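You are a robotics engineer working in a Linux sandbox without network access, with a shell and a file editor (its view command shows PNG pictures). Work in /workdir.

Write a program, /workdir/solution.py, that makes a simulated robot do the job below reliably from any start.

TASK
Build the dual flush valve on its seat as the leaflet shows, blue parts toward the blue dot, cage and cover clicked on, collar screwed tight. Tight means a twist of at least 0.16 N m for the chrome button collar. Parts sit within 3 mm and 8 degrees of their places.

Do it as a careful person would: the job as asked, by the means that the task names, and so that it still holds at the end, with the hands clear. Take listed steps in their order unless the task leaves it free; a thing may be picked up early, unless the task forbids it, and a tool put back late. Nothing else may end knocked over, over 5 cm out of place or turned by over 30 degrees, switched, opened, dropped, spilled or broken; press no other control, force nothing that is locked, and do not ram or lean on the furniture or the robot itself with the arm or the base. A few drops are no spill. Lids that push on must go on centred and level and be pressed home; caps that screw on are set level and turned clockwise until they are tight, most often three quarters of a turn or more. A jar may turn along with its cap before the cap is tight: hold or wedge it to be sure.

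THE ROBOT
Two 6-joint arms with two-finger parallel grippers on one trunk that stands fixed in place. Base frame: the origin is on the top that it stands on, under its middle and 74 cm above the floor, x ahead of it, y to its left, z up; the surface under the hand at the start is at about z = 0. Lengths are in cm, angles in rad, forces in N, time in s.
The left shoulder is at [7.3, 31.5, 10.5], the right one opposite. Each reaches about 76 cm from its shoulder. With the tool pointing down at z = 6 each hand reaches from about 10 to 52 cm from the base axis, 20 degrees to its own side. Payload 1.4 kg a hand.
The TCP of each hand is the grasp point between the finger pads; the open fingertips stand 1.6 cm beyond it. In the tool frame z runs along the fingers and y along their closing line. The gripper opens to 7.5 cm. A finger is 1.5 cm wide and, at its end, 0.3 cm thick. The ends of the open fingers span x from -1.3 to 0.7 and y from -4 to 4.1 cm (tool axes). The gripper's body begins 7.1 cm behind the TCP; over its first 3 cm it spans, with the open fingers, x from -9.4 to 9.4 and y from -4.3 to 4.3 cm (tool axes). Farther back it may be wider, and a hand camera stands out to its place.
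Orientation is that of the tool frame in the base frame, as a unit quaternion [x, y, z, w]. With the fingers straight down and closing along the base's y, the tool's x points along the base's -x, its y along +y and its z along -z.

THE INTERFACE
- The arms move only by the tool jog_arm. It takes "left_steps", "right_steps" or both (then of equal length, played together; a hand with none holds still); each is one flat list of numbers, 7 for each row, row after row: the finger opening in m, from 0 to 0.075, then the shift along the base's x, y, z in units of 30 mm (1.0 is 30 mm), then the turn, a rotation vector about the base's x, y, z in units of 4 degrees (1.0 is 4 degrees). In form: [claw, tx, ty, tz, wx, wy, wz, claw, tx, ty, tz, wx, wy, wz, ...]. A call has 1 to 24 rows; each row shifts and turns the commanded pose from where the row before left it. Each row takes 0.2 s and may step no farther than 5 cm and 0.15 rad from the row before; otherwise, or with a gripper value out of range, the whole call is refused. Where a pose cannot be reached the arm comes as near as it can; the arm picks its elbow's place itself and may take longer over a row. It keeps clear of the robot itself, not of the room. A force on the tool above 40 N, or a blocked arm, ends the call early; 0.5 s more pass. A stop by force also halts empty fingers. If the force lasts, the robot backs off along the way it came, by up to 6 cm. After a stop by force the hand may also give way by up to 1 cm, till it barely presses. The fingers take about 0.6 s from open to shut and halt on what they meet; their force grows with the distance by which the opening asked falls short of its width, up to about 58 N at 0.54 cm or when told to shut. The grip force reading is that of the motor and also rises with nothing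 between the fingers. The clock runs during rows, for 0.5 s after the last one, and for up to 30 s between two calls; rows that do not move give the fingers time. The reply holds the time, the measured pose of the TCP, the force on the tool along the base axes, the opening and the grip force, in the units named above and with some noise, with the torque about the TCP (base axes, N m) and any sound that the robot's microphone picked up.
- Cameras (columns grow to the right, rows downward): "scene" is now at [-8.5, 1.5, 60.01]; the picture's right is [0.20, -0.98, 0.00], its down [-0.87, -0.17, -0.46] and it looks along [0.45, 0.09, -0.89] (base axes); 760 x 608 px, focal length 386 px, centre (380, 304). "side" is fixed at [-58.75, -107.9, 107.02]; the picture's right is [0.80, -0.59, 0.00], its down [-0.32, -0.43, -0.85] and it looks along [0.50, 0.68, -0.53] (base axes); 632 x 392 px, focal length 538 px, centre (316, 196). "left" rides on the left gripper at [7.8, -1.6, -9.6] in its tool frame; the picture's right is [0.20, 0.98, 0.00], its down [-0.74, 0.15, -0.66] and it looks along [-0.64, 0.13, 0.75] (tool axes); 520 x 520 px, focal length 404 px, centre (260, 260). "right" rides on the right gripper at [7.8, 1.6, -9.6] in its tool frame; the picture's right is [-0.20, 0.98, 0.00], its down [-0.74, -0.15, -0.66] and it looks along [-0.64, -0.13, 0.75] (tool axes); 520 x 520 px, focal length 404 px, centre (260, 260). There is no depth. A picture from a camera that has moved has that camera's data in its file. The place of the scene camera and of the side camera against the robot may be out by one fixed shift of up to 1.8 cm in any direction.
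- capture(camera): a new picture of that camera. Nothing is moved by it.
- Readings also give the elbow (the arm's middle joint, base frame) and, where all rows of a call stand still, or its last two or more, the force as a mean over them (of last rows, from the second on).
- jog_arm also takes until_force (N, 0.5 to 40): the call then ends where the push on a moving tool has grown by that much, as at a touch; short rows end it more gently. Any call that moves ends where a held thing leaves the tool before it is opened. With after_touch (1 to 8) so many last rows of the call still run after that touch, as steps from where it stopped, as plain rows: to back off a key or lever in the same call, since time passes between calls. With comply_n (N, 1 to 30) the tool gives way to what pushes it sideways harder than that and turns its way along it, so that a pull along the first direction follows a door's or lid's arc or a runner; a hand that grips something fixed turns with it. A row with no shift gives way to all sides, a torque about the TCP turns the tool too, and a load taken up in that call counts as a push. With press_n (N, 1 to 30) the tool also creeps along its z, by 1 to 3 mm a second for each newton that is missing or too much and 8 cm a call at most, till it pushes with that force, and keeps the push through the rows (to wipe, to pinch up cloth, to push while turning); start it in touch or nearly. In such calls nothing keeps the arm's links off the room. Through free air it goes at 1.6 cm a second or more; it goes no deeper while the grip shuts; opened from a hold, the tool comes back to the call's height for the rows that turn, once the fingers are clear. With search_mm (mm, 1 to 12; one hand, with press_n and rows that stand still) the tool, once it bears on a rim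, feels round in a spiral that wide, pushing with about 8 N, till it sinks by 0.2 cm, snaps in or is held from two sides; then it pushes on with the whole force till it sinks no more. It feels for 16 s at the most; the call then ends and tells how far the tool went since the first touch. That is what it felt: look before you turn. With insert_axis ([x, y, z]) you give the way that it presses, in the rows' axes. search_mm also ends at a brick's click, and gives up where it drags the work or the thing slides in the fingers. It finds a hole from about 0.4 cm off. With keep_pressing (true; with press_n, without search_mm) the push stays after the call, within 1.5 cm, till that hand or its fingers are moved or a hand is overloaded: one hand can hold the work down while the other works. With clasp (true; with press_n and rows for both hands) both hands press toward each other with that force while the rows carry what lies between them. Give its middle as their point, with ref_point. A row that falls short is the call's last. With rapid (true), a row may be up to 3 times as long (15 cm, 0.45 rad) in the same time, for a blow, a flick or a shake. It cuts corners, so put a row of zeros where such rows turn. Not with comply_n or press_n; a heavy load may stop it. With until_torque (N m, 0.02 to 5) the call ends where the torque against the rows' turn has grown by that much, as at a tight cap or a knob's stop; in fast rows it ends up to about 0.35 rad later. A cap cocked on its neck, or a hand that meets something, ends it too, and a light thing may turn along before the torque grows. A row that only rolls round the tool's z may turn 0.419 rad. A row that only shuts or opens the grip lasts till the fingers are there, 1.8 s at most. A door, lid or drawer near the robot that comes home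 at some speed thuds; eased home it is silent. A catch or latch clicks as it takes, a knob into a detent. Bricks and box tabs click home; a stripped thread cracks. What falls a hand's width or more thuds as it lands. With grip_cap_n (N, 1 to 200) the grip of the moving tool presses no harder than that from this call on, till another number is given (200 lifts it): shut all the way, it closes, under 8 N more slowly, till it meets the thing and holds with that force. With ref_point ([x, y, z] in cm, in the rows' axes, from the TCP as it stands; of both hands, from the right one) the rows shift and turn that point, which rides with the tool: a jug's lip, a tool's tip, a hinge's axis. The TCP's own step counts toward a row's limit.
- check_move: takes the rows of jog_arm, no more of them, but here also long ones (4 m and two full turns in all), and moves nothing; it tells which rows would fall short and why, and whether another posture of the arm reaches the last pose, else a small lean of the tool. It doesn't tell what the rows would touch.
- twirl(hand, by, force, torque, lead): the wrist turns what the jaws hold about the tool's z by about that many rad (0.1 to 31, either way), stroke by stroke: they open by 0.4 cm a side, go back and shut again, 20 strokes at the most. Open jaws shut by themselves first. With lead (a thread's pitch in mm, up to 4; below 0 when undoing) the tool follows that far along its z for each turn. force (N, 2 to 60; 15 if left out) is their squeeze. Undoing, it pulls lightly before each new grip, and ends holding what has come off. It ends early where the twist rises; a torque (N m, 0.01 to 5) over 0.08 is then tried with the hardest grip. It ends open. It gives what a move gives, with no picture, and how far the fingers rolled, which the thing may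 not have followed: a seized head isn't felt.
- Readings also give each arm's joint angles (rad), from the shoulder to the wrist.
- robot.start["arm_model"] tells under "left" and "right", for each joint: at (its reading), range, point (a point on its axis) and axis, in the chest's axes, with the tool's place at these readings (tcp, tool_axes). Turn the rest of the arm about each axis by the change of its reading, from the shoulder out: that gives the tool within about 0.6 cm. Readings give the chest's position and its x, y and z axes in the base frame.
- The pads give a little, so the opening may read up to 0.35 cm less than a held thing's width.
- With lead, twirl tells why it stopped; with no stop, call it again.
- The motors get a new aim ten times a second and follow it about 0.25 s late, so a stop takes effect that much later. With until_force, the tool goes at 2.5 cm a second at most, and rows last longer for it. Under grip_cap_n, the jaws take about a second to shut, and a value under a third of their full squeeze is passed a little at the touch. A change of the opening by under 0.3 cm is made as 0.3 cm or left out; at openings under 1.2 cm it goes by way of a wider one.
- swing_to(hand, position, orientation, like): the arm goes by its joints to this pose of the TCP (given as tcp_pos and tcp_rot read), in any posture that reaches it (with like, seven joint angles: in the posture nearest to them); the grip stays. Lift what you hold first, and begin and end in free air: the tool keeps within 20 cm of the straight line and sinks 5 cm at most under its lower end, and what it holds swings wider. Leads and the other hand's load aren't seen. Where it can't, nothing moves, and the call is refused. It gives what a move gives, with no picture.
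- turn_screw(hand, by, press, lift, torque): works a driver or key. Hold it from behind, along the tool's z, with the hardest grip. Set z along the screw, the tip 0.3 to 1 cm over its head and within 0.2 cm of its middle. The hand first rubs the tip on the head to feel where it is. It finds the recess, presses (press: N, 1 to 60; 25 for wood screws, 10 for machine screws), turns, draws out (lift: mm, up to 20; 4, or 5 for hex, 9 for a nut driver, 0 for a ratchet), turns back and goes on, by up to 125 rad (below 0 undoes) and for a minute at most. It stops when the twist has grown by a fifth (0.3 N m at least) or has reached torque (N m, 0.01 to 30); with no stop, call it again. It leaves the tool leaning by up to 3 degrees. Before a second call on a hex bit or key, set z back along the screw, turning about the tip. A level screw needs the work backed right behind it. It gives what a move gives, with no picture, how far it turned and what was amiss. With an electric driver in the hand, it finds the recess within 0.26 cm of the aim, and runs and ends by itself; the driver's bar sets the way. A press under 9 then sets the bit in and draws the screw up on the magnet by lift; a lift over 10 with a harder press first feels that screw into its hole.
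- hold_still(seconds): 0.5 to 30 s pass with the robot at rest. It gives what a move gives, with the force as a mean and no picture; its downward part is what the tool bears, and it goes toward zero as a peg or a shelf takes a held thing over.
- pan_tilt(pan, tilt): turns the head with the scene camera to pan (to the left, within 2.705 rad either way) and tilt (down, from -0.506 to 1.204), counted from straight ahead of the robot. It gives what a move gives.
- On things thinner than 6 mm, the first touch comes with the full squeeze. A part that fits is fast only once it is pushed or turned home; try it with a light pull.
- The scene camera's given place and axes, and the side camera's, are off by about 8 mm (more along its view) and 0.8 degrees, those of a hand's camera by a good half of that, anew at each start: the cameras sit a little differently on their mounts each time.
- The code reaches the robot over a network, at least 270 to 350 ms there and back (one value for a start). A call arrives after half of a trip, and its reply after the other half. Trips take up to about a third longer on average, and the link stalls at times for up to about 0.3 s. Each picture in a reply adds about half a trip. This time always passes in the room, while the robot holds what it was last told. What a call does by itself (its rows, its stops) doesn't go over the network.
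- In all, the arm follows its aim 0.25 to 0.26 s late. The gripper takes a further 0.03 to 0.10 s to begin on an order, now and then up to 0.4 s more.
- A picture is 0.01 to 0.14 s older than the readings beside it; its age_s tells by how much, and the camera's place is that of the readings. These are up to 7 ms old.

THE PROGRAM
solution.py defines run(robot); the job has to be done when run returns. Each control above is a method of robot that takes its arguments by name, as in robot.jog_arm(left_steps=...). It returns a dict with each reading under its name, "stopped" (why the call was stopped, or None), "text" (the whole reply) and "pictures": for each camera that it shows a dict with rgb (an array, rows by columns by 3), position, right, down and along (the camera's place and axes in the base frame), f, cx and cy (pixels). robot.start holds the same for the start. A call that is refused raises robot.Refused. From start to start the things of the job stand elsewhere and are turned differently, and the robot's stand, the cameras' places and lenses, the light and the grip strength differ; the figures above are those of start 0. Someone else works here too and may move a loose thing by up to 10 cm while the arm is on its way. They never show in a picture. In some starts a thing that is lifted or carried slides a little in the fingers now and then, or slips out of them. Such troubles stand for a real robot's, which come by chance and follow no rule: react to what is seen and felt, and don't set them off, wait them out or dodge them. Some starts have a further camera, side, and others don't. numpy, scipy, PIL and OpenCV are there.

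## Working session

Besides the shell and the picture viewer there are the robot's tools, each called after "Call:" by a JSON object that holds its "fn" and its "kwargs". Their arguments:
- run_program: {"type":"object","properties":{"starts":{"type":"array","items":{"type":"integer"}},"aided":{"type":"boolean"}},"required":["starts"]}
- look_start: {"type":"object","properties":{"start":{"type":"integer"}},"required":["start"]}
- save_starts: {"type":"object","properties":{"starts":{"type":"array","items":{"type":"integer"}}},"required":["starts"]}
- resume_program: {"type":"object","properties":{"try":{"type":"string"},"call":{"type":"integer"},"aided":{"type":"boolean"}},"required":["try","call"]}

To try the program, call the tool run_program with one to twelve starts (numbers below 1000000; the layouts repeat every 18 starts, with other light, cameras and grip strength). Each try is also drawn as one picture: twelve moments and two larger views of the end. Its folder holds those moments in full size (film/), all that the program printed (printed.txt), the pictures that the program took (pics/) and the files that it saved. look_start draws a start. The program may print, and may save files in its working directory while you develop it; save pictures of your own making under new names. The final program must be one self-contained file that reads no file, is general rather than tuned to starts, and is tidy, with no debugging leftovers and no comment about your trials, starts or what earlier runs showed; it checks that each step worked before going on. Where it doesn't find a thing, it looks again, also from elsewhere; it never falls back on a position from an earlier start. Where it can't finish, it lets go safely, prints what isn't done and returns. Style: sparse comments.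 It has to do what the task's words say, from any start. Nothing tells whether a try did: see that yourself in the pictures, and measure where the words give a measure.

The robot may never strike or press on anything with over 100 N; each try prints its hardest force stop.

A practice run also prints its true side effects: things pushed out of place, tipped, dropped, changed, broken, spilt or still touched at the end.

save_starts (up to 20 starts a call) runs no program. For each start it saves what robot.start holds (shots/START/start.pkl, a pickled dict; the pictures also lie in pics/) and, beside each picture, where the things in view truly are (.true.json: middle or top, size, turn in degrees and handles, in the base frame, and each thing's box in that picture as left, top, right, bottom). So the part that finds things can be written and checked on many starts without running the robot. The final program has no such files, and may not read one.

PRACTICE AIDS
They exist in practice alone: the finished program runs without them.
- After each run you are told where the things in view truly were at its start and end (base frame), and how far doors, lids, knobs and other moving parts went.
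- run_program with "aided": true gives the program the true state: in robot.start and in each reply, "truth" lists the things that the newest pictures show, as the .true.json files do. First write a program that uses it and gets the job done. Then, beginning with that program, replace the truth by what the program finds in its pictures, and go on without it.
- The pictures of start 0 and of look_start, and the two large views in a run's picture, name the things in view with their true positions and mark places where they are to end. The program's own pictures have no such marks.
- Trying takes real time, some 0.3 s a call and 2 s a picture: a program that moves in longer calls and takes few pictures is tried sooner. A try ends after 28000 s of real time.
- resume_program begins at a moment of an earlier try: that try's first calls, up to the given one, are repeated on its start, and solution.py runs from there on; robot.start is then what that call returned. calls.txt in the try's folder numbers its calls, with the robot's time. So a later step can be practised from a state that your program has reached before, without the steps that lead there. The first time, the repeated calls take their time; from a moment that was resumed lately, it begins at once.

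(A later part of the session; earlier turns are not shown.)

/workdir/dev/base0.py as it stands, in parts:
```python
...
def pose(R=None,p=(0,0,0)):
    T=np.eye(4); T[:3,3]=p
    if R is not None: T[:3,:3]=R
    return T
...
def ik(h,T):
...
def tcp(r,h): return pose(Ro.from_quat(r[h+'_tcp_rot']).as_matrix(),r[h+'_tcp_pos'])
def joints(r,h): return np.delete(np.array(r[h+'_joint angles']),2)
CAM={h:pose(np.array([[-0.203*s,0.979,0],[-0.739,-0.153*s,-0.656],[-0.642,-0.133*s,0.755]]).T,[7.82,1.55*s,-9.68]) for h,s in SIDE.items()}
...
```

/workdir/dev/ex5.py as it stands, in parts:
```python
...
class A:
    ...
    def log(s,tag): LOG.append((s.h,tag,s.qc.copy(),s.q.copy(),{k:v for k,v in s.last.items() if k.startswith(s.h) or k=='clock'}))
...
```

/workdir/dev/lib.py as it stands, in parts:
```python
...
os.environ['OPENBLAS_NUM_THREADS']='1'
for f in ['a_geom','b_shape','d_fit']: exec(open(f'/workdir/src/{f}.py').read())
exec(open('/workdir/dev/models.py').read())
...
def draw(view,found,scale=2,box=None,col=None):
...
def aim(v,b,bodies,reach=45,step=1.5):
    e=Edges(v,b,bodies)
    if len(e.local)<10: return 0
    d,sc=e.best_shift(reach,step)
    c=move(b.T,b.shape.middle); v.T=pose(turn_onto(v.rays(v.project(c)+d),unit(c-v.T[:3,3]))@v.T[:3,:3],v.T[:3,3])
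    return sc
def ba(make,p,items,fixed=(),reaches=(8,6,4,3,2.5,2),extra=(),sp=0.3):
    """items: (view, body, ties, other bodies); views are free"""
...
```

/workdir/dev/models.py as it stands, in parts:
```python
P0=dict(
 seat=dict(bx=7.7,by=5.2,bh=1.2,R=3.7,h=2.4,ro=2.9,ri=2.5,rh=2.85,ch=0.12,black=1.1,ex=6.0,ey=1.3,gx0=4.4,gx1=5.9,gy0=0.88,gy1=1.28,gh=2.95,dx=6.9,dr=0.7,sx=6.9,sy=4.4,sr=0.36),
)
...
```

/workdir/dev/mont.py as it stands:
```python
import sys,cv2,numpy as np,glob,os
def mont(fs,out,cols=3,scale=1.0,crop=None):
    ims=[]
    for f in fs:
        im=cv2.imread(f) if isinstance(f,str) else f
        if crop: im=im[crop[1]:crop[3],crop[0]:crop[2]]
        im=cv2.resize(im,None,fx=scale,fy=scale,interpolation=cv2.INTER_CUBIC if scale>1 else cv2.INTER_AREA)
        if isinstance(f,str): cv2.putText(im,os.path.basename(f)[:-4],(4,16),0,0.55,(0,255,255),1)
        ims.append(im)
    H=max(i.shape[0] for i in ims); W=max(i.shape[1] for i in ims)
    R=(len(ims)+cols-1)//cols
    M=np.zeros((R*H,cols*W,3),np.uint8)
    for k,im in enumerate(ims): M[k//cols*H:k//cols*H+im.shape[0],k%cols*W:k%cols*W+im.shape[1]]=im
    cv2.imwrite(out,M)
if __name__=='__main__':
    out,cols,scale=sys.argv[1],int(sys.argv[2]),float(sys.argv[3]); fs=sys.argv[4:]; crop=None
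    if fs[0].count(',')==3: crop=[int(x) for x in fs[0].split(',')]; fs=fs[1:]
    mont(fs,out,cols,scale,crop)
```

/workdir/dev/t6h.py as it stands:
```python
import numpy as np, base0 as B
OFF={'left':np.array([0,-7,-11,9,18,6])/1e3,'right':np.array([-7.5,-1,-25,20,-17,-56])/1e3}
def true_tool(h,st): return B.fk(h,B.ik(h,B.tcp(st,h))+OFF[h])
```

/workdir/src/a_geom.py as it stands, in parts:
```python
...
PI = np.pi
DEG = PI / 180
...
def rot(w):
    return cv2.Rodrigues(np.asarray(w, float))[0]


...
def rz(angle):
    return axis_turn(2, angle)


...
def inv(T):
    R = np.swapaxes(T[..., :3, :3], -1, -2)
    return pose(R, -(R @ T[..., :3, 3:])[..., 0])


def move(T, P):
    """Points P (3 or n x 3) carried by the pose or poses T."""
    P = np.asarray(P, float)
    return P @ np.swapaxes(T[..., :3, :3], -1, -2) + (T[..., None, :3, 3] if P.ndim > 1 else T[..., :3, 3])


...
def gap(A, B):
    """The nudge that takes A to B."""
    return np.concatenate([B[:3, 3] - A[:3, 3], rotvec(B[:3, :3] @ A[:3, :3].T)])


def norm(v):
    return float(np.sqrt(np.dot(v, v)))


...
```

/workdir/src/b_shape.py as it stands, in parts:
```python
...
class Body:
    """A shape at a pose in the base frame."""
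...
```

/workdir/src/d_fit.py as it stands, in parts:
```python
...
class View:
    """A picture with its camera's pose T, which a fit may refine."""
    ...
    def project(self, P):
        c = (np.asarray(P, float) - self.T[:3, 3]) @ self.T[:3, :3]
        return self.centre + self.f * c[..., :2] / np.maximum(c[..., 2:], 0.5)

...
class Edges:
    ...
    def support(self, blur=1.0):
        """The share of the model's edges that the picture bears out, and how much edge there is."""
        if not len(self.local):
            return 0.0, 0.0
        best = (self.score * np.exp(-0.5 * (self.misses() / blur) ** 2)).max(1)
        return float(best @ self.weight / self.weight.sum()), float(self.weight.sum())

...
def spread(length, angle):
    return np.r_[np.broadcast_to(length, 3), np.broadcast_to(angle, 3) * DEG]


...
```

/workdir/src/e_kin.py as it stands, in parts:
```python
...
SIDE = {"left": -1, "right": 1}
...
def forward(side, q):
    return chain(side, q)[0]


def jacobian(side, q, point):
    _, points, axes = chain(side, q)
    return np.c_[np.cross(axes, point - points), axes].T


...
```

```bash
cd /workdir/dev; sed -i "s/for f in \['a_geom','b_shape','d_fit'\]/for f in ['a_geom','b_shape','d_fit','e_kin']/" lib.py; cat > t10.py <<'E'
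from lib import *
np.set_printoptions(precision=1)
L=pickle.load(open('../runs/007_start11/log.pkl','rb'))
for i,(h,tag,qc,q,r) in enumerate(L):
    if (i<56) or tag=='press':
        s=SIDE[h]; T=forward(s,q); J=jacobian(s,q,T[:3,3]); J[:3]/=100
        tau=J.T@np.r_[r[h+'_wrist_force'],r[h+'_wrist_torque']]
        print(h[0],tag.ljust(7),(qc-q)*1000,(forward(s,qc)[:3,3]-T[:3,3])*10,*( [T[:3,3],r[h+'_wrist_force'],np.round(tau*100)] if tag=='press' else [np.round(tau*100)]))
E
python t10.py
```

```text
l arrive  [  5.7 -19.6  12.7 -13.6   9.9   8.1] [-0.7 -0.   2.6] [ -33.  -38. -157. -112.   13.   -5.]
l hold    [  2.8 -17.3   8.4 -13.3   5.2   6.1] [ 0.1 -0.5  3.2] [ -2. -32. -70. -36.   1.  -7.]
l hold    [  2.8 -17.3   8.4 -13.3   5.2   6.1] [ 0.1 -0.5  3.2] [-20.  19. -28. -39.  13.  -3.]
l hold    [  2.3 -16.7   7.4 -12.9   5.    5.6] [ 0.3 -0.5  3.3] [-11. -41. -93. -50.   2.   1.]
l zero    [  2.6 -16.5   7.2 -12.9   5.1   5.9] [ 0.3 -0.6  3.3] [-16.   3. -35. -32.   9.  -4.]
l zero    [  2.6 -16.5   7.2 -12.9   5.1   5.9] [ 0.3 -0.6  3.3] [-20. -27. -64. -36.  12.  -7.]
l again   [ 10.2 -14.2   7.2  -6.1  11.6   6.7] [-1.7 -0.5  2.3] [ -15.  -30. -113.  -78.    1.   -0.]
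l again   [  9.2 -13.2   9.9  -9.9  11.5   7.5] [-1.2 -0.6  1.4] [-27.  -6. -57. -47.  12.  -3.]
l again   [  7.  -12.    5.1  -7.9   7.2   6.2] [-0.8 -1.   2.4] [-15. -15. -25.  -9.   3.   0.]
l again   [  9.  -11.7   6.4  -9.5   7.9   8. ] [-1.1 -1.5  2. ] [ -5. -31. -75. -47.   0.  -5.]
l reverse [ -2.   10.  -10.2  -0.4   1.2  -2.6] [ 2.6 -1.3  0.2] [19.  4. 38. 33. -6.  3.]
l reverse [ -2.6  10.4 -14.    7.6  -3.6  -4. ] [ 1.4 -0.9  0.8] [ 38.  46.  99.  54. -20.   8.]
l reverse [ -8.8  10.6 -14.    8.3  -7.8  -4.9] [2.2 0.1 0.7] [ 40.  30.  99.  63. -24.   6.]
l again   [  6.7 -12.9  10.1  -9.5   7.6   3.9] [-1.1 -0.3  1.2] [-26. -41. -94. -55.  14.  -3.]
l creep   [  9.3 -14.   10.8 -10.1  11.6   6.1] [-1.3 -0.4  1.4] [-36. -29. -84. -54.  19.  -5.]
l creep   [  2.9 -12.4  10.5 -12.2   4.8   8.6] [-0.3 -0.4  1.1] [ -0. -23. -74. -49.  -1.  -1.]
l creep   [  3.  -12.1  11.3 -12.    9.2  10.3] [0.  0.2 0.8] [ -5. -29. -56. -27.   1.  -4.]
l creep   [  4.5 -11.1   7.3 -11.8   8.8  10.2] [ 0.2 -0.7  1.7] [-10. -30. -69. -37.  -2.  -1.]
l creep   [  6.2 -12.8   9.1 -13.8  10.7  12. ] [ 0.  -1.   1.7] [-11. -18. -60. -38.   7.  -3.]
l creep   [  5.2 -14.1  10.3 -15.3  12.9   8.4] [ 0.6 -0.4  1.8] [ -2.   4. -33. -31.  -1.  -2.]
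l back    [  1.4  -8.8   5.  -10.2   8.4   4.5] [ 1.2 -0.1  1.6] [ 14. -21. -58. -36. -10.   1.]
l back    [-1.8 -3.9  0.1 -5.1  3.7 -0.7] [1.5 0.2 1.4] [ 34.   4.  -9. -11. -18.   8.]
l back    [-5.6 -1.1 -1.9 -3.5 -1.8 -4.5] [1.9 0.4 1.1] [-5. 42. 68. 27.  2.  2.]
l back    [ -5.6   6.1 -10.    5.3  -4.3  -6.8] [1.7 0.1 0.9] [ 8. 12. 45. 29. -4.  4.]
l back    [ -7.4   6.6  -7.9   4.1 -11.4 -10.9] [ 1.3 -0.1  0.2] [ 22.  20.  66.  42. -10.   6.]
l back    [ -3.8  12.8 -14.6  10.4  -6.6  -7.3] [ 1.2 -0.6  0.1] [ 23.  49.  88.  42. -12.   5.]
l back    [ -7.3   8.1  -8.7   4.4 -12.4  -6.9] [ 1.2 -0.5  0. ] [16. 22. 58. 36. -7.  4.]
l back    [ -8.4   9.9 -11.   10.  -16.   -8.3] [ 0.5 -0.  -0.1] [ 34.  37.  83.  45. -18.   9.]
l arrive  [ 11.   10.1  11.1 -16.3  13.   14.2] [ 1.3 -1.2 -4.8] [  2. -12. -15.   7.  -1.  -1.]
l hold    [ 10.2   9.2  10.1 -16.3  13.6  13.3] [ 1.6 -1.  -4.4] [ 13.  -9. -18.   2.  -8.  -2.]
l hold    [  9.6   9.4   9.6 -16.   13.5  12.7] [ 1.7 -0.9 -4.3] [-28. -11. -37. -20.  21.  -5.]
l hold    [  9.4   9.8   8.1 -14.9  13.5  12.6] [ 1.8 -0.9 -4. ] [-39. -19.  -1.  25.  32.  -8.]
l zero    [  7.8   9.5   8.4 -15.6  11.4  11.1] [ 1.9 -0.9 -4. ] [  6. -23. -17.  19.  -5.  -1.]
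l zero    [  7.8   9.5   8.  -15.2  11.4  11.1] [ 1.9 -0.9 -3.9] [-15. -29.   1.  40.  13.  -9.]
l again   [  4.9   8.   12.3 -12.1   4.    2.9] [ 0.  -0.5 -4.6] [-31. -43. -69.   2.  23.  -9.]
l again   [  4.9  12.3  10.1 -11.1   7.2   4.7] [ 0.5 -0.2 -4.9] [-27. -14.  21.  37.  21. -14.]
l again   [  6.7  10.1  12.9 -13.3   8.6  12.3] [ 0.3 -0.6 -5.2] [  1. -16. -52. -22.  -5.  -4.]
l again   [  5.7  14.4   6.2 -12.5   4.3   5.6] [ 1.5 -1.3 -4.3] [  7. -16. -46. -14. -11.  -0.]
l reverse [ -2.8  -6.6 -14.6   3.3  -2.   -1.1] [ 2.6 -0.7  4.8] [ 11.  19.  -6. -31.  -7.   5.]
l reverse [ -9.5  -7.3 -11.3   4.5  -8.7  -7.4] [1.7 0.2 4.2] [ 20.  30.  43.  -2. -16.   8.]
l reverse [-12.5  -2.9 -17.1   5.7  -9.1 -10.3] [3.  0.4 4.8] [-0. 17. 26. -5.  1.  4.]
l again   [ 5.9  9.6  6.6 -8.1  4.3  5.8] [ 0.3 -0.9 -3.5] [-14.   6.  40.  28.  12.  -9.]
l creep   [ 7.9  7.4  7.7 -8.7  7.7  7.6] [ 0.2 -0.8 -3.4] [-14. -12.  -6.  17.   9.  -1.]
l creep   [10.8 11.8  5.9 -9.3  9.8 10.5] [ 0.7 -1.3 -3.8] [-12.  10.   1.  -4.   5.   1.]
l creep   [ 11.1  12.7   7.7 -10.6   9.7  10.9] [ 0.6 -1.4 -4.4] [-12. -22. -13.  18.   8.  -9.]
l creep   [  4.9  10.2   8.7 -12.5   8.6  10.9] [ 1.1 -0.5 -4.2] [-13. -20. -20.  12.  12.  -6.]
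l creep   [  5.1  11.5   8.  -13.9   9.1   9.1] [ 1.6 -0.5 -4.2] [-4. -9. 22. 33.  3. -5.]
l creep   [  5.5  10.7   4.9 -10.8   9.5   5.5] [ 1.6 -0.4 -3.3] [ -5. -18. -24.  14.   2.  -3.]
l back    [-0.5  6.2 -0.1 -6.4  4.5  1.5] [ 1.9  0.1 -1.2] [-4. 34. 58. 10.  1.  1.]
l back    [ 0.5  0.6 -5.   0.2  1.9 -1.6] [ 1.2 -0.2  1.1] [ 1. -3. 18. 15.  1.  3.]
l back    [-3.9 -4.6 -9.5  4.8 -3.1 -6.1] [1.1 0.2 3.2] [11. 24. 34.  4. -6.  0.]
l back    [ -5.9  -2.  -12.2   7.1  -6.2 -10. ] [1.2 0.2 3.5] [ 16.   3. -25. -26. -14.   8.]
l back    [-1.2 -7.9 -4.2  5.6 -7.3 -3.5] [-0.8 -0.6  2.6] [-3. 21. 33. -5.  3.  4.]
l back    [ -6.5 -10.7  -8.5   8.5 -10.2  -4.9] [-0.4 -0.   4.2] [ 1. 28. 35. -6.  0.  6.]
l back    [ -3.1  -7.6 -10.5   8.5 -10.   -5.7] [-0.1 -0.8  4.1] [ 8. 22. 46.  1. -1.  0.]
l back    [ -7.7  -6.1 -10.1   9.3 -11.   -6.5] [-0.1  0.1  3.8] [ 17.  24.  10. -24.  -9.   8.]
l press   [-17.5   5.9   5.7   2.7   3.1 -23.9] [-3.1  5.6 -2.7] [30.3 31.4  5.3] [0.3, -0.5, 0.7] [ 10. -14. -23.  -4.  -5.   5.]
l press   [-17.6   1.5   5.4   3.4   2.9 -24. ] [-3.1  5.6 -1.6] [30.3 31.4  3.2] [0.0, 0.1, 1.1] [ -3. -21. -22.   4.   3.   0.]
l press   [-17.6   2.8   2.4   7.    3.  -24. ] [-3.1  5.6 -1.2] [30.3 31.4  2.6] [0.8, -0.1, 1.7] [  1. -38. -61. -14.  -1.   3.]
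l press   [-16.7   4.1   1.2   4.9   3.1 -23.1] [-2.3  5.4 -1.2] [30.2 31.5  2.1] [-0.6, -2.0, 0.7] [ 46.  -5.  14.  22. -31.  11.]
l press   [-16.4   2.1   2.8   5.4   3.1 -22.8] [-2.8  5.3 -1.1] [30.3 31.5  1.6] [-0.1, -0.8, 0.9] [ 17. -13. -10.   9. -11.   5.]
l press   [-16.7  12.3  13.1 -13.2   3.2 -23.1] [-2.9  5.4 -5.7] [30.3 31.5  1.6] [-0.9, 0.1, 5.5] [  -7. -111.  -91.   24.    8.    2.]
l press   [-17.5  21.8  25.6 -35.2   3.  -23.9] [ -3.    5.6 -10.6] [30.3 31.4  1.6] [-1.3, -1.0, 10.5] [  24. -216. -187.   37.  -11.    2.]
l press   [-16.8  31.9  37.3 -57.    3.1 -23.2] [ -3.    5.4 -15.4] [30.3 31.5  1.5] [-2.4, -0.3, 16.3] [   2. -334. -281.   64.   -2.    4.]
l press   [-15.8  42.4  48.7 -78.8   3.1 -24.2] [ -3.    5.2 -20.2] [30.3 31.5  1.5] [-1.1, -0.4, 21.4] [   8. -459. -443.   31.    1.    1.]
l press   [-15.7  53.7  58.1 -99.6   3.2 -24.1] [ -2.8   5.2 -24.7] [30.3 31.5  1.5] [-3.1, -0.9, 25.2] [  14. -515. -448.   89.  -10.    7.]
l press   [ -16.1   61.    64.6 -117.5    2.8  -24.4] [ -2.    5.3 -27.6] [30.2 31.5  1.3] [-3.5, -1.1, 29.2] [  20. -600. -521.   99.  -13.    6.]
l press   [ -16.1   72.5   70.1 -140.6    4.5  -24.5] [ -0.1   5.7 -31.2] [30.  31.4  1.1] [-4.1, -0.5, 33.8] [   5. -693. -601.  114.   -2.    4.]
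l press   [-17.4  57.4  55.  -96.1   3.3 -23.8] [ -2.9   5.6 -24.8] [30.3 31.4  1.5] [-3.8, -0.4, 25.9] [   3. -527. -446.  100.    3.    2.]
l press   [-17.4  35.8  33.  -52.6   3.3 -23.8] [ -2.9   5.6 -15.3] [30.3 31.4  1.5] [-2.0, 0.1, 15.9] [  -8. -330. -290.   50.    7.    2.]
l press   [-14.2  16.2   9.2  -9.4   5.7 -22.9] [-2.8  5.2 -5.7] [30.3 31.5  1.6] [-2.1, -1.3, 7.3] [  28. -145.  -93.   49.  -17.    5.]
l press   [-17.3   0.9 -18.4  25.5   4.8 -23.8] [-0.2  6.   4. ] [30.  31.4  1.6] [-0.7, -0.9, -0.9] [ 20.  23.  43.  15. -15.   5.]
l press   [-16.  -14.  -18.2  32.2   4.4 -24.5] [-1.2  5.6  7.4] [30.1 31.4  3.3] [0.4, -0.2, -1.2] [  2.  22.  14. -11.   4.   3.]
l press   [-16.5 -11.4 -22.9  32.3   4.2 -24.8] [-2.6  5.6  8.3] [30.3 31.4 11.2] [0.9, -0.1, -1.2] [  2.  23.   3. -26.  -0.   2.]
l press   [-21.1  -0.2   7.1   0.9  -4.4 -26.3] [-2.6  5.3 -2.4] [30.3 31.5  5.2] [-1.0, 0.0, 1.1] [ -4. -16.  -5.  16.   4.   2.]
l press   [-20.   -3.1   5.4   4.8  -2.  -25.9] [-2.9  5.4 -1.5] [30.3 31.5  3.1] [-0.7, 0.2, 1.4] [ -8. -21. -19.   8.   5.   1.]
l press   [-20.4  -0.1   5.5   1.8  -2.2 -26.2] [-2.5  5.5 -1.9] [30.3 31.4  2.7] [-0.5, -0.2, 1.3] [  5. -21. -22.   4.  -2.  -1.]
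l press   [-23.5  -1.3   4.7   4.4  -3.2 -27. ] [-2.8  6.1 -1.6] [30.3 31.4  2.2] [-0.2, -0.1, 0.6] [ 3. -4. -5.  7. -0. -1.]
l press   [-23.5   2.9   0.2   2.2  -3.4 -26.9] [-1.2  6.2 -0.9] [30.1 31.4  1.6] [0.5, 0.1, 1.7] [ -3. -39. -68. -23.  -1.   2.]
l press   [-22.1   4.   14.2 -12.9  -2.6 -25.6] [-2.6  5.8 -4.2] [30.3 31.4  1.4] [-3.0, -0.5, 7.8] [  10. -142. -139.    4.  -11.    2.]
l press   [-19.8  18.7  26.  -37.1  -1.3 -23.8] [-2.6  5.4 -9. ] [30.3 31.5  1.4] [-6.4, -0.8, 15.3] [   7. -275. -258.   18.   -9.    5.]
l press   [-21.2  23.7  40.4 -64.6  -3.1 -26.5] [ -2.    5.6 -12.1] [30.2 31.4  1.2] [-10.4, 0.1, 21.8] [ -21. -381. -322.   53.    6.    3.]
l press   [-21.5  39.8  51.  -91.3  -3.3 -26.8] [ -1.5   5.7 -16.5] [30.1 31.4  1.1] [-12.4, -1.0, 28.7] [   7. -502. -455.   51.  -13.    3.]
l press   [ -21.7   70.7   70.2 -142.8  -19.4  -24.5] [  0.4   3.1 -24.6] [30.  31.7  1.5] [-2.2, 0.4, 3.5] [-14. -51. -31.  26.  10.  -2.]
l press   [ -19.    88.3   81.5 -169.7  -18.5  -24.2] [  0.3   2.6 -29.4] [30.  31.7  1.4] [-6.5, -0.1, 12.9] [ -15. -220. -182.   40.   11.    2.]
l press   [ -21.2  101.3   92.9 -198.   -19.9  -25.9] [  0.6   3.  -33.1] [29.9 31.7  1.3] [-10.0, -0.7, 19.1] [   2. -317. -249.   74.   -1.   -2.]
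l press   [ -21.    71.7   68.5 -140.1  -19.   -24. ] [  0.3   3.  -24.5] [30.  31.7  1.5] [-4.2, 0.1, 5.8] [-14. -91. -44.  43.  12.   0.]
l press   [ -21.3   39.6   54.5 -102.7  -13.9  -25.5] [  0.6   4.  -16.7] [29.9 31.6  1.7] [0.3, -0.8, -1.5] [ 22.  32.  40.   8. -11.  -0.]
l press   [-20.   34.3  54.1 -94.6 -11.1 -25. ] [  0.4   4.1 -16.4] [30.  31.6  2.6] [1.3, -1.1, -1.6] [ 27.  23.   9. -17. -17.   5.]
l press   [-22.4  24.5  56.8 -87.5 -11.8 -25.1] [ -0.4   4.5 -16. ] [30.  31.6  3.6] [0.0, 0.6, -2.1] [-16.  41.  61.  11.  17.  -4.]
l press   [-20.2  17.   60.4 -81.7 -11.1 -25.3] [ -0.5   4.1 -16.5] [30.  31.6  5.6] [0.6, -0.7, -0.6] [ 20.   9.   3.  -8. -11.   0.]
l press   [-20.5 -15.7  76.6 -61.5 -11.  -25.7] [ -2.9   4.  -17.1] [30.3 31.6 13.7] [0.2, -0.1, -1.9] [ 3. 38. 55.  7. -1. -0.]
l press   [ -19.2   25.5   81.9 -107.8    3.5  -23.5] [ -0.8   5.9 -24.2] [30.1 31.4  7.4] [-1.2, 0.4, 0.8] [-10.  -9.  15.  30.   8.  -8.]
l press   [ -18.9   34.4   79.5 -114.7    3.4  -25.2] [ -1.3   5.9 -24.6] [30.1 31.4  5.5] [-0.2, 0.8, 1.0] [-14. -14. -15.   7.  10.  -9.]
l press   [ -19.2   42.4   73.4 -118.7    4.   -26. ] [  0.4   6.  -24.2] [30.  31.4  4.9] [-0.2, 0.3, 0.5] [-6. -5. -3.  7.  5. -4.]
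l press   [ -19.5   39.4   73.  -113.     3.4  -23.8] [ -1.2   6.  -23.6] [30.1 31.4  4.4] [-0.8, 0.5, 1.6] [-10. -23. -14.  18.   8.  -8.]
l press   [ -21.9   42.4   70.2 -117.2    1.4  -28.5] [ -0.3   6.3 -23.1] [30.  31.4  3.8] [0.5, 1.8, 1.2] [-40. -24. -42. -11.  27.  -6.]
l press   [ -19.    46.7   70.6 -118.2    3.4  -25.2] [ -1.    5.9 -23.9] [30.1 31.4  3.4] [-0.3, 0.3, -0.1] [-6.  9. 18. 13. -0. -4.]
l press   [ -20.9   48.2   68.2 -117.9    2.7  -27.1] [ -1.1   6.3 -23.4] [30.1 31.4  2.8] [0.2, -0.7, 1.6] [ 19. -27. -44.  -4.  -9.  -2.]
l press   [ -18.7   47.7   67.6 -118.     4.2  -25.4] [ -1.4   6.  -22.9] [30.1 31.4  2.3] [0.4, 0.7, 1.5] [-14. -28. -47.  -9.  11.  -4.]
l press   [ -21.9   51.    68.1 -121.6    0.2  -28.6] [ -1.8   6.2 -23.5] [30.2 31.4  1.9] [-0.5, -0.1, 1.6] [  5. -29. -26.   5.  -0.  -4.]
l press   [ -19.1   56.6   72.9 -130.3    3.3  -25.3] [ -2.4   6.  -25.3] [30.2 31.4  1.5] [-1.8, -1.1, 6.7] [  22. -129. -124.    9.   -0.   -1.]
l press   [ -23.1   70.7   84.2 -155.6   -0.4  -26.7] [ -2.5   6.4 -30.1] [30.2 31.4  1.5] [-2.5, -1.7, 9.1] [  38. -172. -164.   15.   -8.   -3.]
l press   [ -23.1   85.    95.6 -181.3   -0.4  -26.7] [ -2.6   6.4 -34.8] [30.3 31.4  1.5] [-5.5, -0.3, 16.2] [  -4. -298. -253.   54.   35.  -14.]
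l press   [ -22.2   58.8   69.6 -126.7   -1.3  -26. ] [ -2.4   6.  -25.2] [30.2 31.4  1.5] [-1.4, 0.0, 6.5] [  -3. -126. -128.    4.   12.   -3.]
l press   [-22.1  33.2  47.3 -90.    0.1 -24.7] [  0.1   6.  -15.6] [30.  31.4  1.6] [0.8, -0.4, -1.8] [ 16.  25.  14. -18. -17.   3.]
l press   [-22.9  26.5  54.9 -91.4  -0.8 -28.2] [ -0.8   6.2 -16.5] [30.1 31.4  2.7] [0.2, 0.5, -1.0] [-9. 18. 20. -2.  6. -3.]
l press   [-22.2  22.9  55.2 -88.   -0.1 -26.9] [ -0.5   6.1 -16.2] [30.1 31.4  3.6] [0.1, 0.7, -1.2] [-12.  26.  33.   5.   4.  -5.]
l press   [-22.3  12.8  62.3 -84.9  -0.6 -27.6] [ -1.2   6.1 -16.7] [30.1 31.4  5.7] [1.0, 0.9, -1.3] [-19.  23.   9. -17.  11.  -0.]
l press   [-22.4 -13.8  79.8 -75.5  -0.  -25.1] [ -1.7   6.2 -17.3] [30.2 31.4 13.7] [0.5, 0.1, -0.7] [ -1.  15.   9. -10.   0.   1.]
```

```bash
cd /workdir/dev; cat ex2.py; cat > t11.py <<'E'
from lib import *
import base0 as B
np.set_printoptions(precision=1)
D=pickle.load(open('cal1.pkl','rb'))
d=[(m,T) for m,T,sup in D if m[2]=='step' and m[0]=='004_start5']
m0,T0=d[0]; h=m0[1]
for m,T in d:
    qc=B.ik(h,m[4][h])-B.ik(h,m0[4][h]); q=B.ik(h,B.tcp(m[3],h))-B.ik(h,B.tcp(m0[3],h)); qj=B.joints(m[3],h)-B.joints(m0[3],h)
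    qp=B.ik(h,m[5]@inv(B.CAM[h]))-B.ik(h,m0[5]@inv(B.CAM[h]))
    qt=B.ik(h,T@inv(B.CAM[h]))-B.ik(h,T0@inv(B.CAM[h]))
    print(qc*1e3,q*1e3,qj*1e3,qp*1e3,qt*1e3)
E
python t11.py
```

```text
def run(robot):
    b=Bot(robot); rng=np.random.default_rng(1)
    p=robot.start['pictures']['scene']
    seat=np.array([29.5,5,2])
    try:
      for h in ['left','right']:
        home=b.cmd[h].copy(); home[2,3]+=2; b.go(h,home)
        T=look(h,seat,-40 if h=='left' else 50,20,22); b.go(h,T); q0=ik(h,T)
        if h=='left':
          for k in list(range(0,11))+list(range(9,-11,-1))+list(range(-9,5)):
            b.go(h,fk(h,q0+k*0.004)); b.snap(h,'step')
        n=0; cur=q0; c=[]
        while len(c)<45:
            az=rng.uniform(-120,120); T=look(h,seat,az,rng.uniform(-5,45),rng.uniform(20,45),rng.uniform(90,170),rng.uniform(180,340),rng.uniform(-20,20))
            if margin(h,T)<0.08 or not camok(h,T) or T[2,3]<12 or T[0,3]>38 or T[0,3]<15: continue
            c.append(T)
        while c:
            i=int(np.argmin([np.abs(ik(h,T)-ik(h,b.cmd[h])).max() for T in c])); T=c.pop(i)
            if b.go(h,T): b.snap(h,'cal')
        b.go(h,home)
    finally: b.save()
[0. 0. 0. 0. 0. 0.] [0. 0. 0. 0. 0. 0.] [0. 0. 0. 0. 0. 0.] [0. 0. 0. 0. 0. 0.] [0. 0. 0. 0. 0. 0.]
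[4. 4. 4. 4. 4. 4.] [ 2.  -3.6 11.3 -3.7  8.   3.4] [ 1. -6. 12. -4.  9.  2.] [ 0.9 -3.4 11.9 -4.8  6.8  2.2] [ 1.2 -4.  12.  -4.   7.4  2.8]
[8. 8. 8. 8. 8. 8.] [10.5 -4.5 14.7 -4.  14.5 12.8] [ 8. -6. 14. -4. 14. 11.] [ 8.8 -4.5 15.1 -4.4 13.1 10.5] [ 9.8 -5.2 15.3 -4.6 13.8 11.2]
[12. 12. 12. 12. 12. 12.] [10.7 -6.9 24.8 -5.2 13.2 12.1] [10. -6. 23. -4. 14. 11.] [ 9.9 -4.4 22.3 -3.7 12.8 10.7] [ 9.5 -5.3 23.3 -4.3 13.1 10.7]
[16. 16. 16. 16. 16. 16.] [16.5 -4.9 23.3 -1.6 17.5 17.4] [15. -6. 23. -2. 18. 18.] [15.6 -4.1 21.9 -1.  17.3 17.9] [14.5 -5.5 23.9 -3.  17.2 17.2]
[20. 20. 20. 20. 20. 20.] [20.4 -5.5 28.7 -0.7 24.4 18.5] [19. -6. 28.  0. 25. 18.] [19.6 -3.8 27.5 -0.4 23.  18. ] [18.1 -5.1 28.5 -1.2 22.6 17.4]
[24. 24. 24. 24. 24. 24.] [19.7  0.4 28.2  3.8 21.8 23. ] [19.  0. 30.  3. 25. 23.] [20.5  1.3 27.5  3.5 22.9 23.2] [18.7 -1.3 29.   2.9 22.8 22.2]
[28. 28. 28. 28. 28. 28.] [24.1  3.2 31.9  7.5 28.2 23. ] [22.  3. 31.  9. 28. 21.] [23.3  5.4 28.6  9.5 27.1 22.4] [21.2  2.2 31.4  7.6 26.2 21.2]
[32. 32. 32. 32. 32. 32.] [29.6  9.4 36.9 10.8 33.8 31.5] [28.  8. 37. 12. 33. 30.] [27.9 11.4 34.4 11.9 31.7 30. ] [26.5  8.6 35.7 11.4 31.3 29.8]
[36. 36. 36. 36. 36. 36.] [31.4 15.8 38.2 16.6 33.1 30.1] [31. 15. 38. 16. 33. 32.] [31.2 16.7 38.2 16.1 33.1 31.7] [28.4 14.  38.9 16.2 31.6 30.3]
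[40. 40. 40. 40. 40. 40.] [40.6 17.2 42.7 19.2 45.2 42.6] [40. 17. 42. 19. 46. 42.] [39.9 19.3 40.6 20.  44.6 41. ] [36.7 15.4 42.7 18.8 43.  38.8]
[36. 36. 36. 36. 36. 36.] [41.6 18.  42.7 19.5 46.9 41.5] [40. 17. 42. 19. 46. 40.] [38.1 19.8 41.2 19.8 44.  39.9] [36.6 16.8 42.7 19.3 42.8 38.3]
[32. 32. 32. 32. 32. 32.] [35.4 18.5 42.1 19.8 43.  37.6] [35. 17. 42. 19. 44. 39.] [35.1 19.4 41.5 19.6 43.7 39.2] [36.7 16.7 43.  19.1 43.  38.2]
[28. 28. 28. 28. 28. 28.] [35.1 17.  43.3 18.3 44.1 39. ] [35. 17. 42. 19. 46. 39.] [34.8 19.3 41.1 19.8 44.2 39.4] [36.5 16.5 43.1 19.1 42.8 38. ]
[24. 24. 24. 24. 24. 24.] [32.9 17.8 39.6 18.4 42.9 36.9] [31. 17. 40. 19. 42. 35.] [31.4 19.3 38.  19.7 42.2 32.3] [34.7 17.1 39.4 19.9 43.5 32.4]
[20. 20. 20. 20. 20. 20.] [28.4 16.9 37.6 17.5 43.7 32.1] [26. 17. 37. 19. 42. 32.] [25.2 17.5 33.5 18.1 40.8 28. ] [28.4 16.9 34.1 18.6 42.8 27.9]
[16. 16. 16. 16. 16. 16.] [23.3 15.1 34.3 15.8 39.4 29.2] [22. 15. 33. 16. 40. 28.] [22.1 17.7 31.8 16.3 38.6 28.2] [26.2 15.8 32.9 17.2 41.  28.4]
[12. 12. 12. 12. 12. 12.] [18.6  7.9 30.1 10.2 33.  19.6] [19.  7. 31.  9. 33. 21.] [18.6  7.4 30.2  9.7 32.9 21. ] [22.7  6.9 31.9  9.  35.7 21. ]
[8. 8. 8. 8. 8. 8.] [15.   3.5 27.4  0.7 31.9 16.8] [14.  3. 26.  2. 33. 16.] [12.7  5.6 25.3  1.8 30.3 15.8] [17.6  4.  27.   2.3 33.2 17.2]
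[4. 4. 4. 4. 4. 4.] [10.6 -0.1 27.  -0.1 26.  11.1] [ 8.  1. 24.  2. 25. 11.] [ 9.4  3.2 23.3  1.2 24.4 11.5] [13.6  1.  25.6  1.3 27.  11.8]
[0. 0. 0. 0. 0. 0.] [ 5.9 -3.1 19.2 -2.8 17.8  5.9] [ 5. -4. 19. -2. 19.  5.] [ 6.6 -1.4 17.2 -0.8 19.8  6.8] [11.  -2.5 19.5 -1.8 22.6  7. ]
[-4. -4. -4. -4. -4. -4.] [ 4.7 -5.6 15.9 -6.7 20.7  5.9] [ 5. -6. 16. -5. 21.  7.] [ 4.5 -4.6 13.3 -4.8 20.2  6.1] [ 9.9 -6.1 16.8 -6.8 22.5  6.9]
[-8. -8. -8. -8. -8. -8.] [  1.2 -12.9  10.8 -10.1  16.7   3.8] [  0. -14.  12. -11.  16.   2.] [ -1.3 -11.9   9.1 -10.1  13.6   1. ] [  4.4 -13.9  12.4 -11.   17.2   2.1]
[-12. -12. -12. -12. -12. -12.] [ -6.2 -17.    9.5 -16.9   8.7  -5.1] [ -5. -18.   9. -18.  11.  -5.] [ -6.5 -15.2   7.9 -16.5   9.2  -4.2] [ -0.2 -16.1   9.9 -16.7  13.   -2.4]
[-16. -16. -16. -16. -16. -16.] [ -6.7 -20.    6.7 -17.6   9.4  -6.6] [ -7. -20.   7. -18.  11.  -7.] [-10.3 -18.    3.5 -17.3   4.8  -6.2] [ -2.9 -19.2   6.5 -17.7  10.3  -5.7]
[-20. -20. -20. -20. -20. -20.] [-16.2 -26.2   3.1 -23.7  -1.5 -13.2] [-18. -27.   3. -24.   0. -14.] [-17.2 -24.6   1.1 -23.5  -1.4 -14. ] [-10.1 -25.8   3.5 -23.4   3.1 -11.9]
[-24. -24. -24. -24. -24. -24.] [-18.  -29.   -2.8 -25.8  -1.7 -17.8] [-18. -28.  -4. -24.   0. -17.] [-18.5 -27.7  -4.4 -25.2  -1.3 -17.4] [-11.7 -28.6  -2.  -25.7   3.2 -15.7]
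[-28. -28. -28. -28. -28. -28.] [-21.5 -29.3  -9.6 -29.3  -4.9 -22.2] [-23. -30.  -9. -30.  -5. -23.] [-22.1 -28.8 -10.3 -31.5  -5.8 -22.5] [-14.8 -30.4  -6.7 -33.3  -1.8 -21.8]
[-32. -32. -32. -32. -32. -32.] [-29.9 -36.2 -11.8 -34.9 -14.1 -27.7] [-32. -35. -14. -33. -16. -30.] [-30.8 -33.9 -14.4 -32.2 -14.9 -28. ] [-23.3 -35.3 -11.  -34.1 -10.4 -27.1]
[-36. -36. -36. -36. -36. -36.] [-28.8 -38.5 -21.7 -34.7 -15.6 -31.7] [-30. -41. -21. -35. -16. -31.] [-30.2 -37.8 -22.1 -35.  -14.6 -29.7] [-23.6 -39.9 -17.7 -37.4 -10.2 -29.2]
[-40. -40. -40. -40. -40. -40.] [-30.8 -42.7 -21.7 -40.3 -13.1 -30.6] [-33. -42. -23. -38. -14. -30.] [-32.3 -40.4 -25.  -38.5 -14.5 -29.9] [-23.2 -42.5 -20.5 -40.4  -8.9 -28.3]
[-36. -36. -36. -36. -36. -36.] [-31.5 -46.  -20.8 -45.4 -14.4 -31.7] [-32. -46. -23. -44. -16. -31.] [-31.1 -44.6 -24.1 -42.5 -14.9 -31. ] [-23.5 -47.4 -19.3 -45.4  -9.5 -31.2]
[-32. -32. -32. -32. -32. -32.] [-29.4 -46.3 -21.7 -43.9 -14.  -31.7] [-30. -48. -23. -42. -14. -31.] [-28.9 -45.  -23.8 -42.5 -14.  -30.7] [-23.6 -47.8 -18.8 -45.8  -9.4 -31.2]
[-28. -28. -28. -28. -28. -28.] [-27.2 -45.8 -22.2 -42.  -14.3 -31.3] [-28. -48. -21. -42. -14. -31.] [-27.5 -45.1 -22.3 -42.8 -14.1 -30.7] [-23.6 -46.9 -19.5 -44.5  -9.5 -30.8]
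[-24. -24. -24. -24. -24. -24.] [-24.9 -44.6 -20.5 -40.2 -12.8 -26.7] [-25. -46. -19. -42. -10. -26.] [-25.3 -44.5 -20.5 -41.4 -13.  -25.4] [-21.7 -47.  -17.4 -43.6  -8.8 -23.7]
[-20. -20. -20. -20. -20. -20.] [-23.1 -42.  -18.5 -38.7 -12.9 -24.8] [-23. -42. -19. -38. -12. -26.] [-23.7 -40.7 -20.6 -37.8 -12.8 -25.1] [-20.8 -43.8 -16.1 -41.5  -9.2 -24.1]
[-16. -16. -16. -16. -16. -16.] [-19.6 -41.8  -9.6 -37.4 -13.5 -17.7] [-19. -42.  -9. -38. -10. -17.] [-19.5 -40.9  -9.7 -37.5 -12.3 -17.1] [-17.9 -42.9  -7.2 -39.7 -10.2 -17.5]
[-12. -12. -12. -12. -12. -12.] [-11.9 -31.8  -7.2 -25.   -7.3 -11.4] [-14. -34.  -5. -26.  -9. -12.] [-13.9 -30.9  -7.9 -26.   -9.8 -12. ] [-12.1 -33.5  -4.3 -28.6  -8.7 -11.9]
[-8. -8. -8. -8. -8. -8.] [ -9.4 -32.9  -0.6 -26.6  -8.1  -8. ] [-11. -34.   0. -28.  -7.  -9.] [-10.  -32.6  -1.2 -25.9  -8.7  -7.9] [ -9.1 -33.6   1.7 -29.1  -7.7  -8.3]
[-4. -4. -4. -4. -4. -4.] [ -5.  -32.7   4.4 -26.3  -0.3  -5. ] [ -5. -32.   3. -26.   0.  -5.] [ -5.5 -30.7   2.7 -25.7  -0.4  -4.3] [ -3.7 -31.8   4.5 -27.2   1.7  -3.4]
[0. 0. 0. 0. 0. 0.] [  2.  -30.5   6.8 -22.3   9.9   4.8] [  0. -32.   7. -23.   9.   4.] [ -0.7 -30.3   6.1 -22.2   7.6   2.4] [  1.1 -31.4   8.  -24.2   9.5   3.9]
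[4. 4. 4. 4. 4. 4.] [  1.9 -26.6   9.5 -20.5   7.3   2.2] [  1. -27.   9. -19.   9.   2.] [  1.6 -24.3   6.4 -18.3   7.5   2.9] [  2.6 -25.5   7.8 -19.6   9.7   4.3]
[8. 8. 8. 8. 8. 8.] [  3.6 -19.   16.5 -16.1   9.3   4.7] [  3. -20.  16. -16.  11.   5.] [  3.9 -17.9  15.5 -15.2   9.2   8.1] [  3.5 -20.9  18.2 -16.9   9.4   7.5]
[12. 12. 12. 12. 12. 12.] [ 13.1 -13.2  15.9 -10.1  15.    9.8] [ 12. -14.  17. -11.  14.   9.] [ 11.9 -13.   15.3  -9.3  13.7   8.2] [ 11.3 -14.7  17.  -10.5  13.8   8.1]
[16. 16. 16. 16. 16. 16.] [16.7 -9.7 20.9 -7.4 19.4 13.6] [ 15. -11.  21.  -7.  21.  12.] [15.4 -8.5 19.7 -7.2 19.1 12. ] [ 14.8 -10.9  21.4  -8.1  19.4  12. ]
```

```bash
cd /workdir/dev; cat > t12.py <<'E'
from lib import *
import base0 as B
from t6h import true_tool
MOUNT={'left':[.26,.14,-.08,.1,.5,.2],'right':[.12,-.85,1.0,.39,.2,.2]}
def camT(s):
    h=s['cam']; m=np.array(MOUNT[h]); return true_tool(h,s['state'])@B.CAM[h]@pose(rot(m[3:]*DEG),m[:3])
SS=pickle.load(open('../runs/006_start5/shots.pkl','rb'))+[s for s in pickle.load(open('../runs/004_start5/shots.pkl','rb')) if s['tag']=='cal']
t=json.load(open('../shots/5/pics/000_scene.true.json')); t=t if isinstance(t,list) else t['things']
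for x in t:
    if 'rod' in x['name'] or 'leaf' in x['name']: print(x)
ims=[]
for n,T,fx in (('stand',pose(rz(PI/2),(22.3,-16.7,0)),['px','rt']),('nest',pose(p=(28.3,20.8,0)),[])):
    p=dict(P0[n]); make=globals()[n]
    if n=='stand': p.update(x=4.3,y=1.9,h=0.6,R=0.75,t=2.0,sx=3.6,sy=1.2)
    else: p.update(x=2.4,h=0.4,R=1.6,r=1.1,t=1.0,sx=1.7)
    sh=make(p); items=[]
    for s in SS:
        v=View(s['pic'],camT(s)); c=v.project(T[:3,3])
        if not (60<c[0]<460 and 50<c[1]<200) or np.linalg.norm(v.T[:3,3]-T[:3,3])>40: continue
        b=Body(sh,T); ties=[Tie(v,spread(0.4,0.5))]
        aim(v,b,[b],25,1.5); found,C=fit([(v,b)],[b],[v],ties,(8,4))
        if found[0].support(2)[0]>0.3: items.append((v,b,ties,[]))
    print(n,len(items)); F=ba(make,p,items,fx,reaches=(6,6,4,3,3,2.5,2,2,2),sp=0.3)
    print('  cam dev',np.array([gap(i[2][0].expected,i[0].T) for i in items]).mean(0)*[1,1,1,57,57,57])
    for e in F[::max(1,len(F)//4)][:4]:
        px=e.view.project(move(e.body.T,e.local)); ims.append(draw(e.view,[e],min(4,400/(np.ptp(px,axis=0).max()+30))))
mont(ims,'../v/a.png',4)
E
python t12.py
```

```text
{'name': 'blue push rod', 'centre': [22.3, -14.6, 2.5], 'size': [0.6, 0.6, 3.8], 'yaw': -90.0, 'tilt': 0, 'foot_top_z': [0.6, 4.4], 'box': [507, 302, 515, 312]}
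{'name': 'green push rod', 'centre': [22.3, -18.8, 2.5], 'size': [0.6, 0.6, 3.8], 'yaw': -90.0, 'tilt': 0, 'foot_top_z': [0.6, 4.4], 'box': [533, 305, 542, 315]}
{'name': 'valve leaflet', 'centre': [57.0, 7.7, 13.3], 'size': [42.0, 19.3, 26.5], 'yaw': -84.0, 'tilt': 0, 'foot_top_z': [0.0, 26.5], 'box': [273, 1, 537, 193]}
stand 10
x=4.201 y=1.776 h=0.505 R=0.691 r=0.420 t=1.966 sx=3.526 sy=1.098 sr=0.339 rr=0.286
support [0.63 0.62 0.63 0.64 0.63 0.64 0.64 0.63 0.63 0.63]
  cam dev [ 0.11  0.01 -0.43 -0.32  1.84 -0.43]
nest 1
x=2.501(±0.03) h=0.070(±0.06) R=1.715(±0.03) r=1.110(±0.04) t=0.738(±0.07) sx=1.841(±0.04) sr=0.281(±0.03)
support [0.66]
  cam dev [-1.57 -0.09 -1.25 -0.12  1.71  0.17]
```

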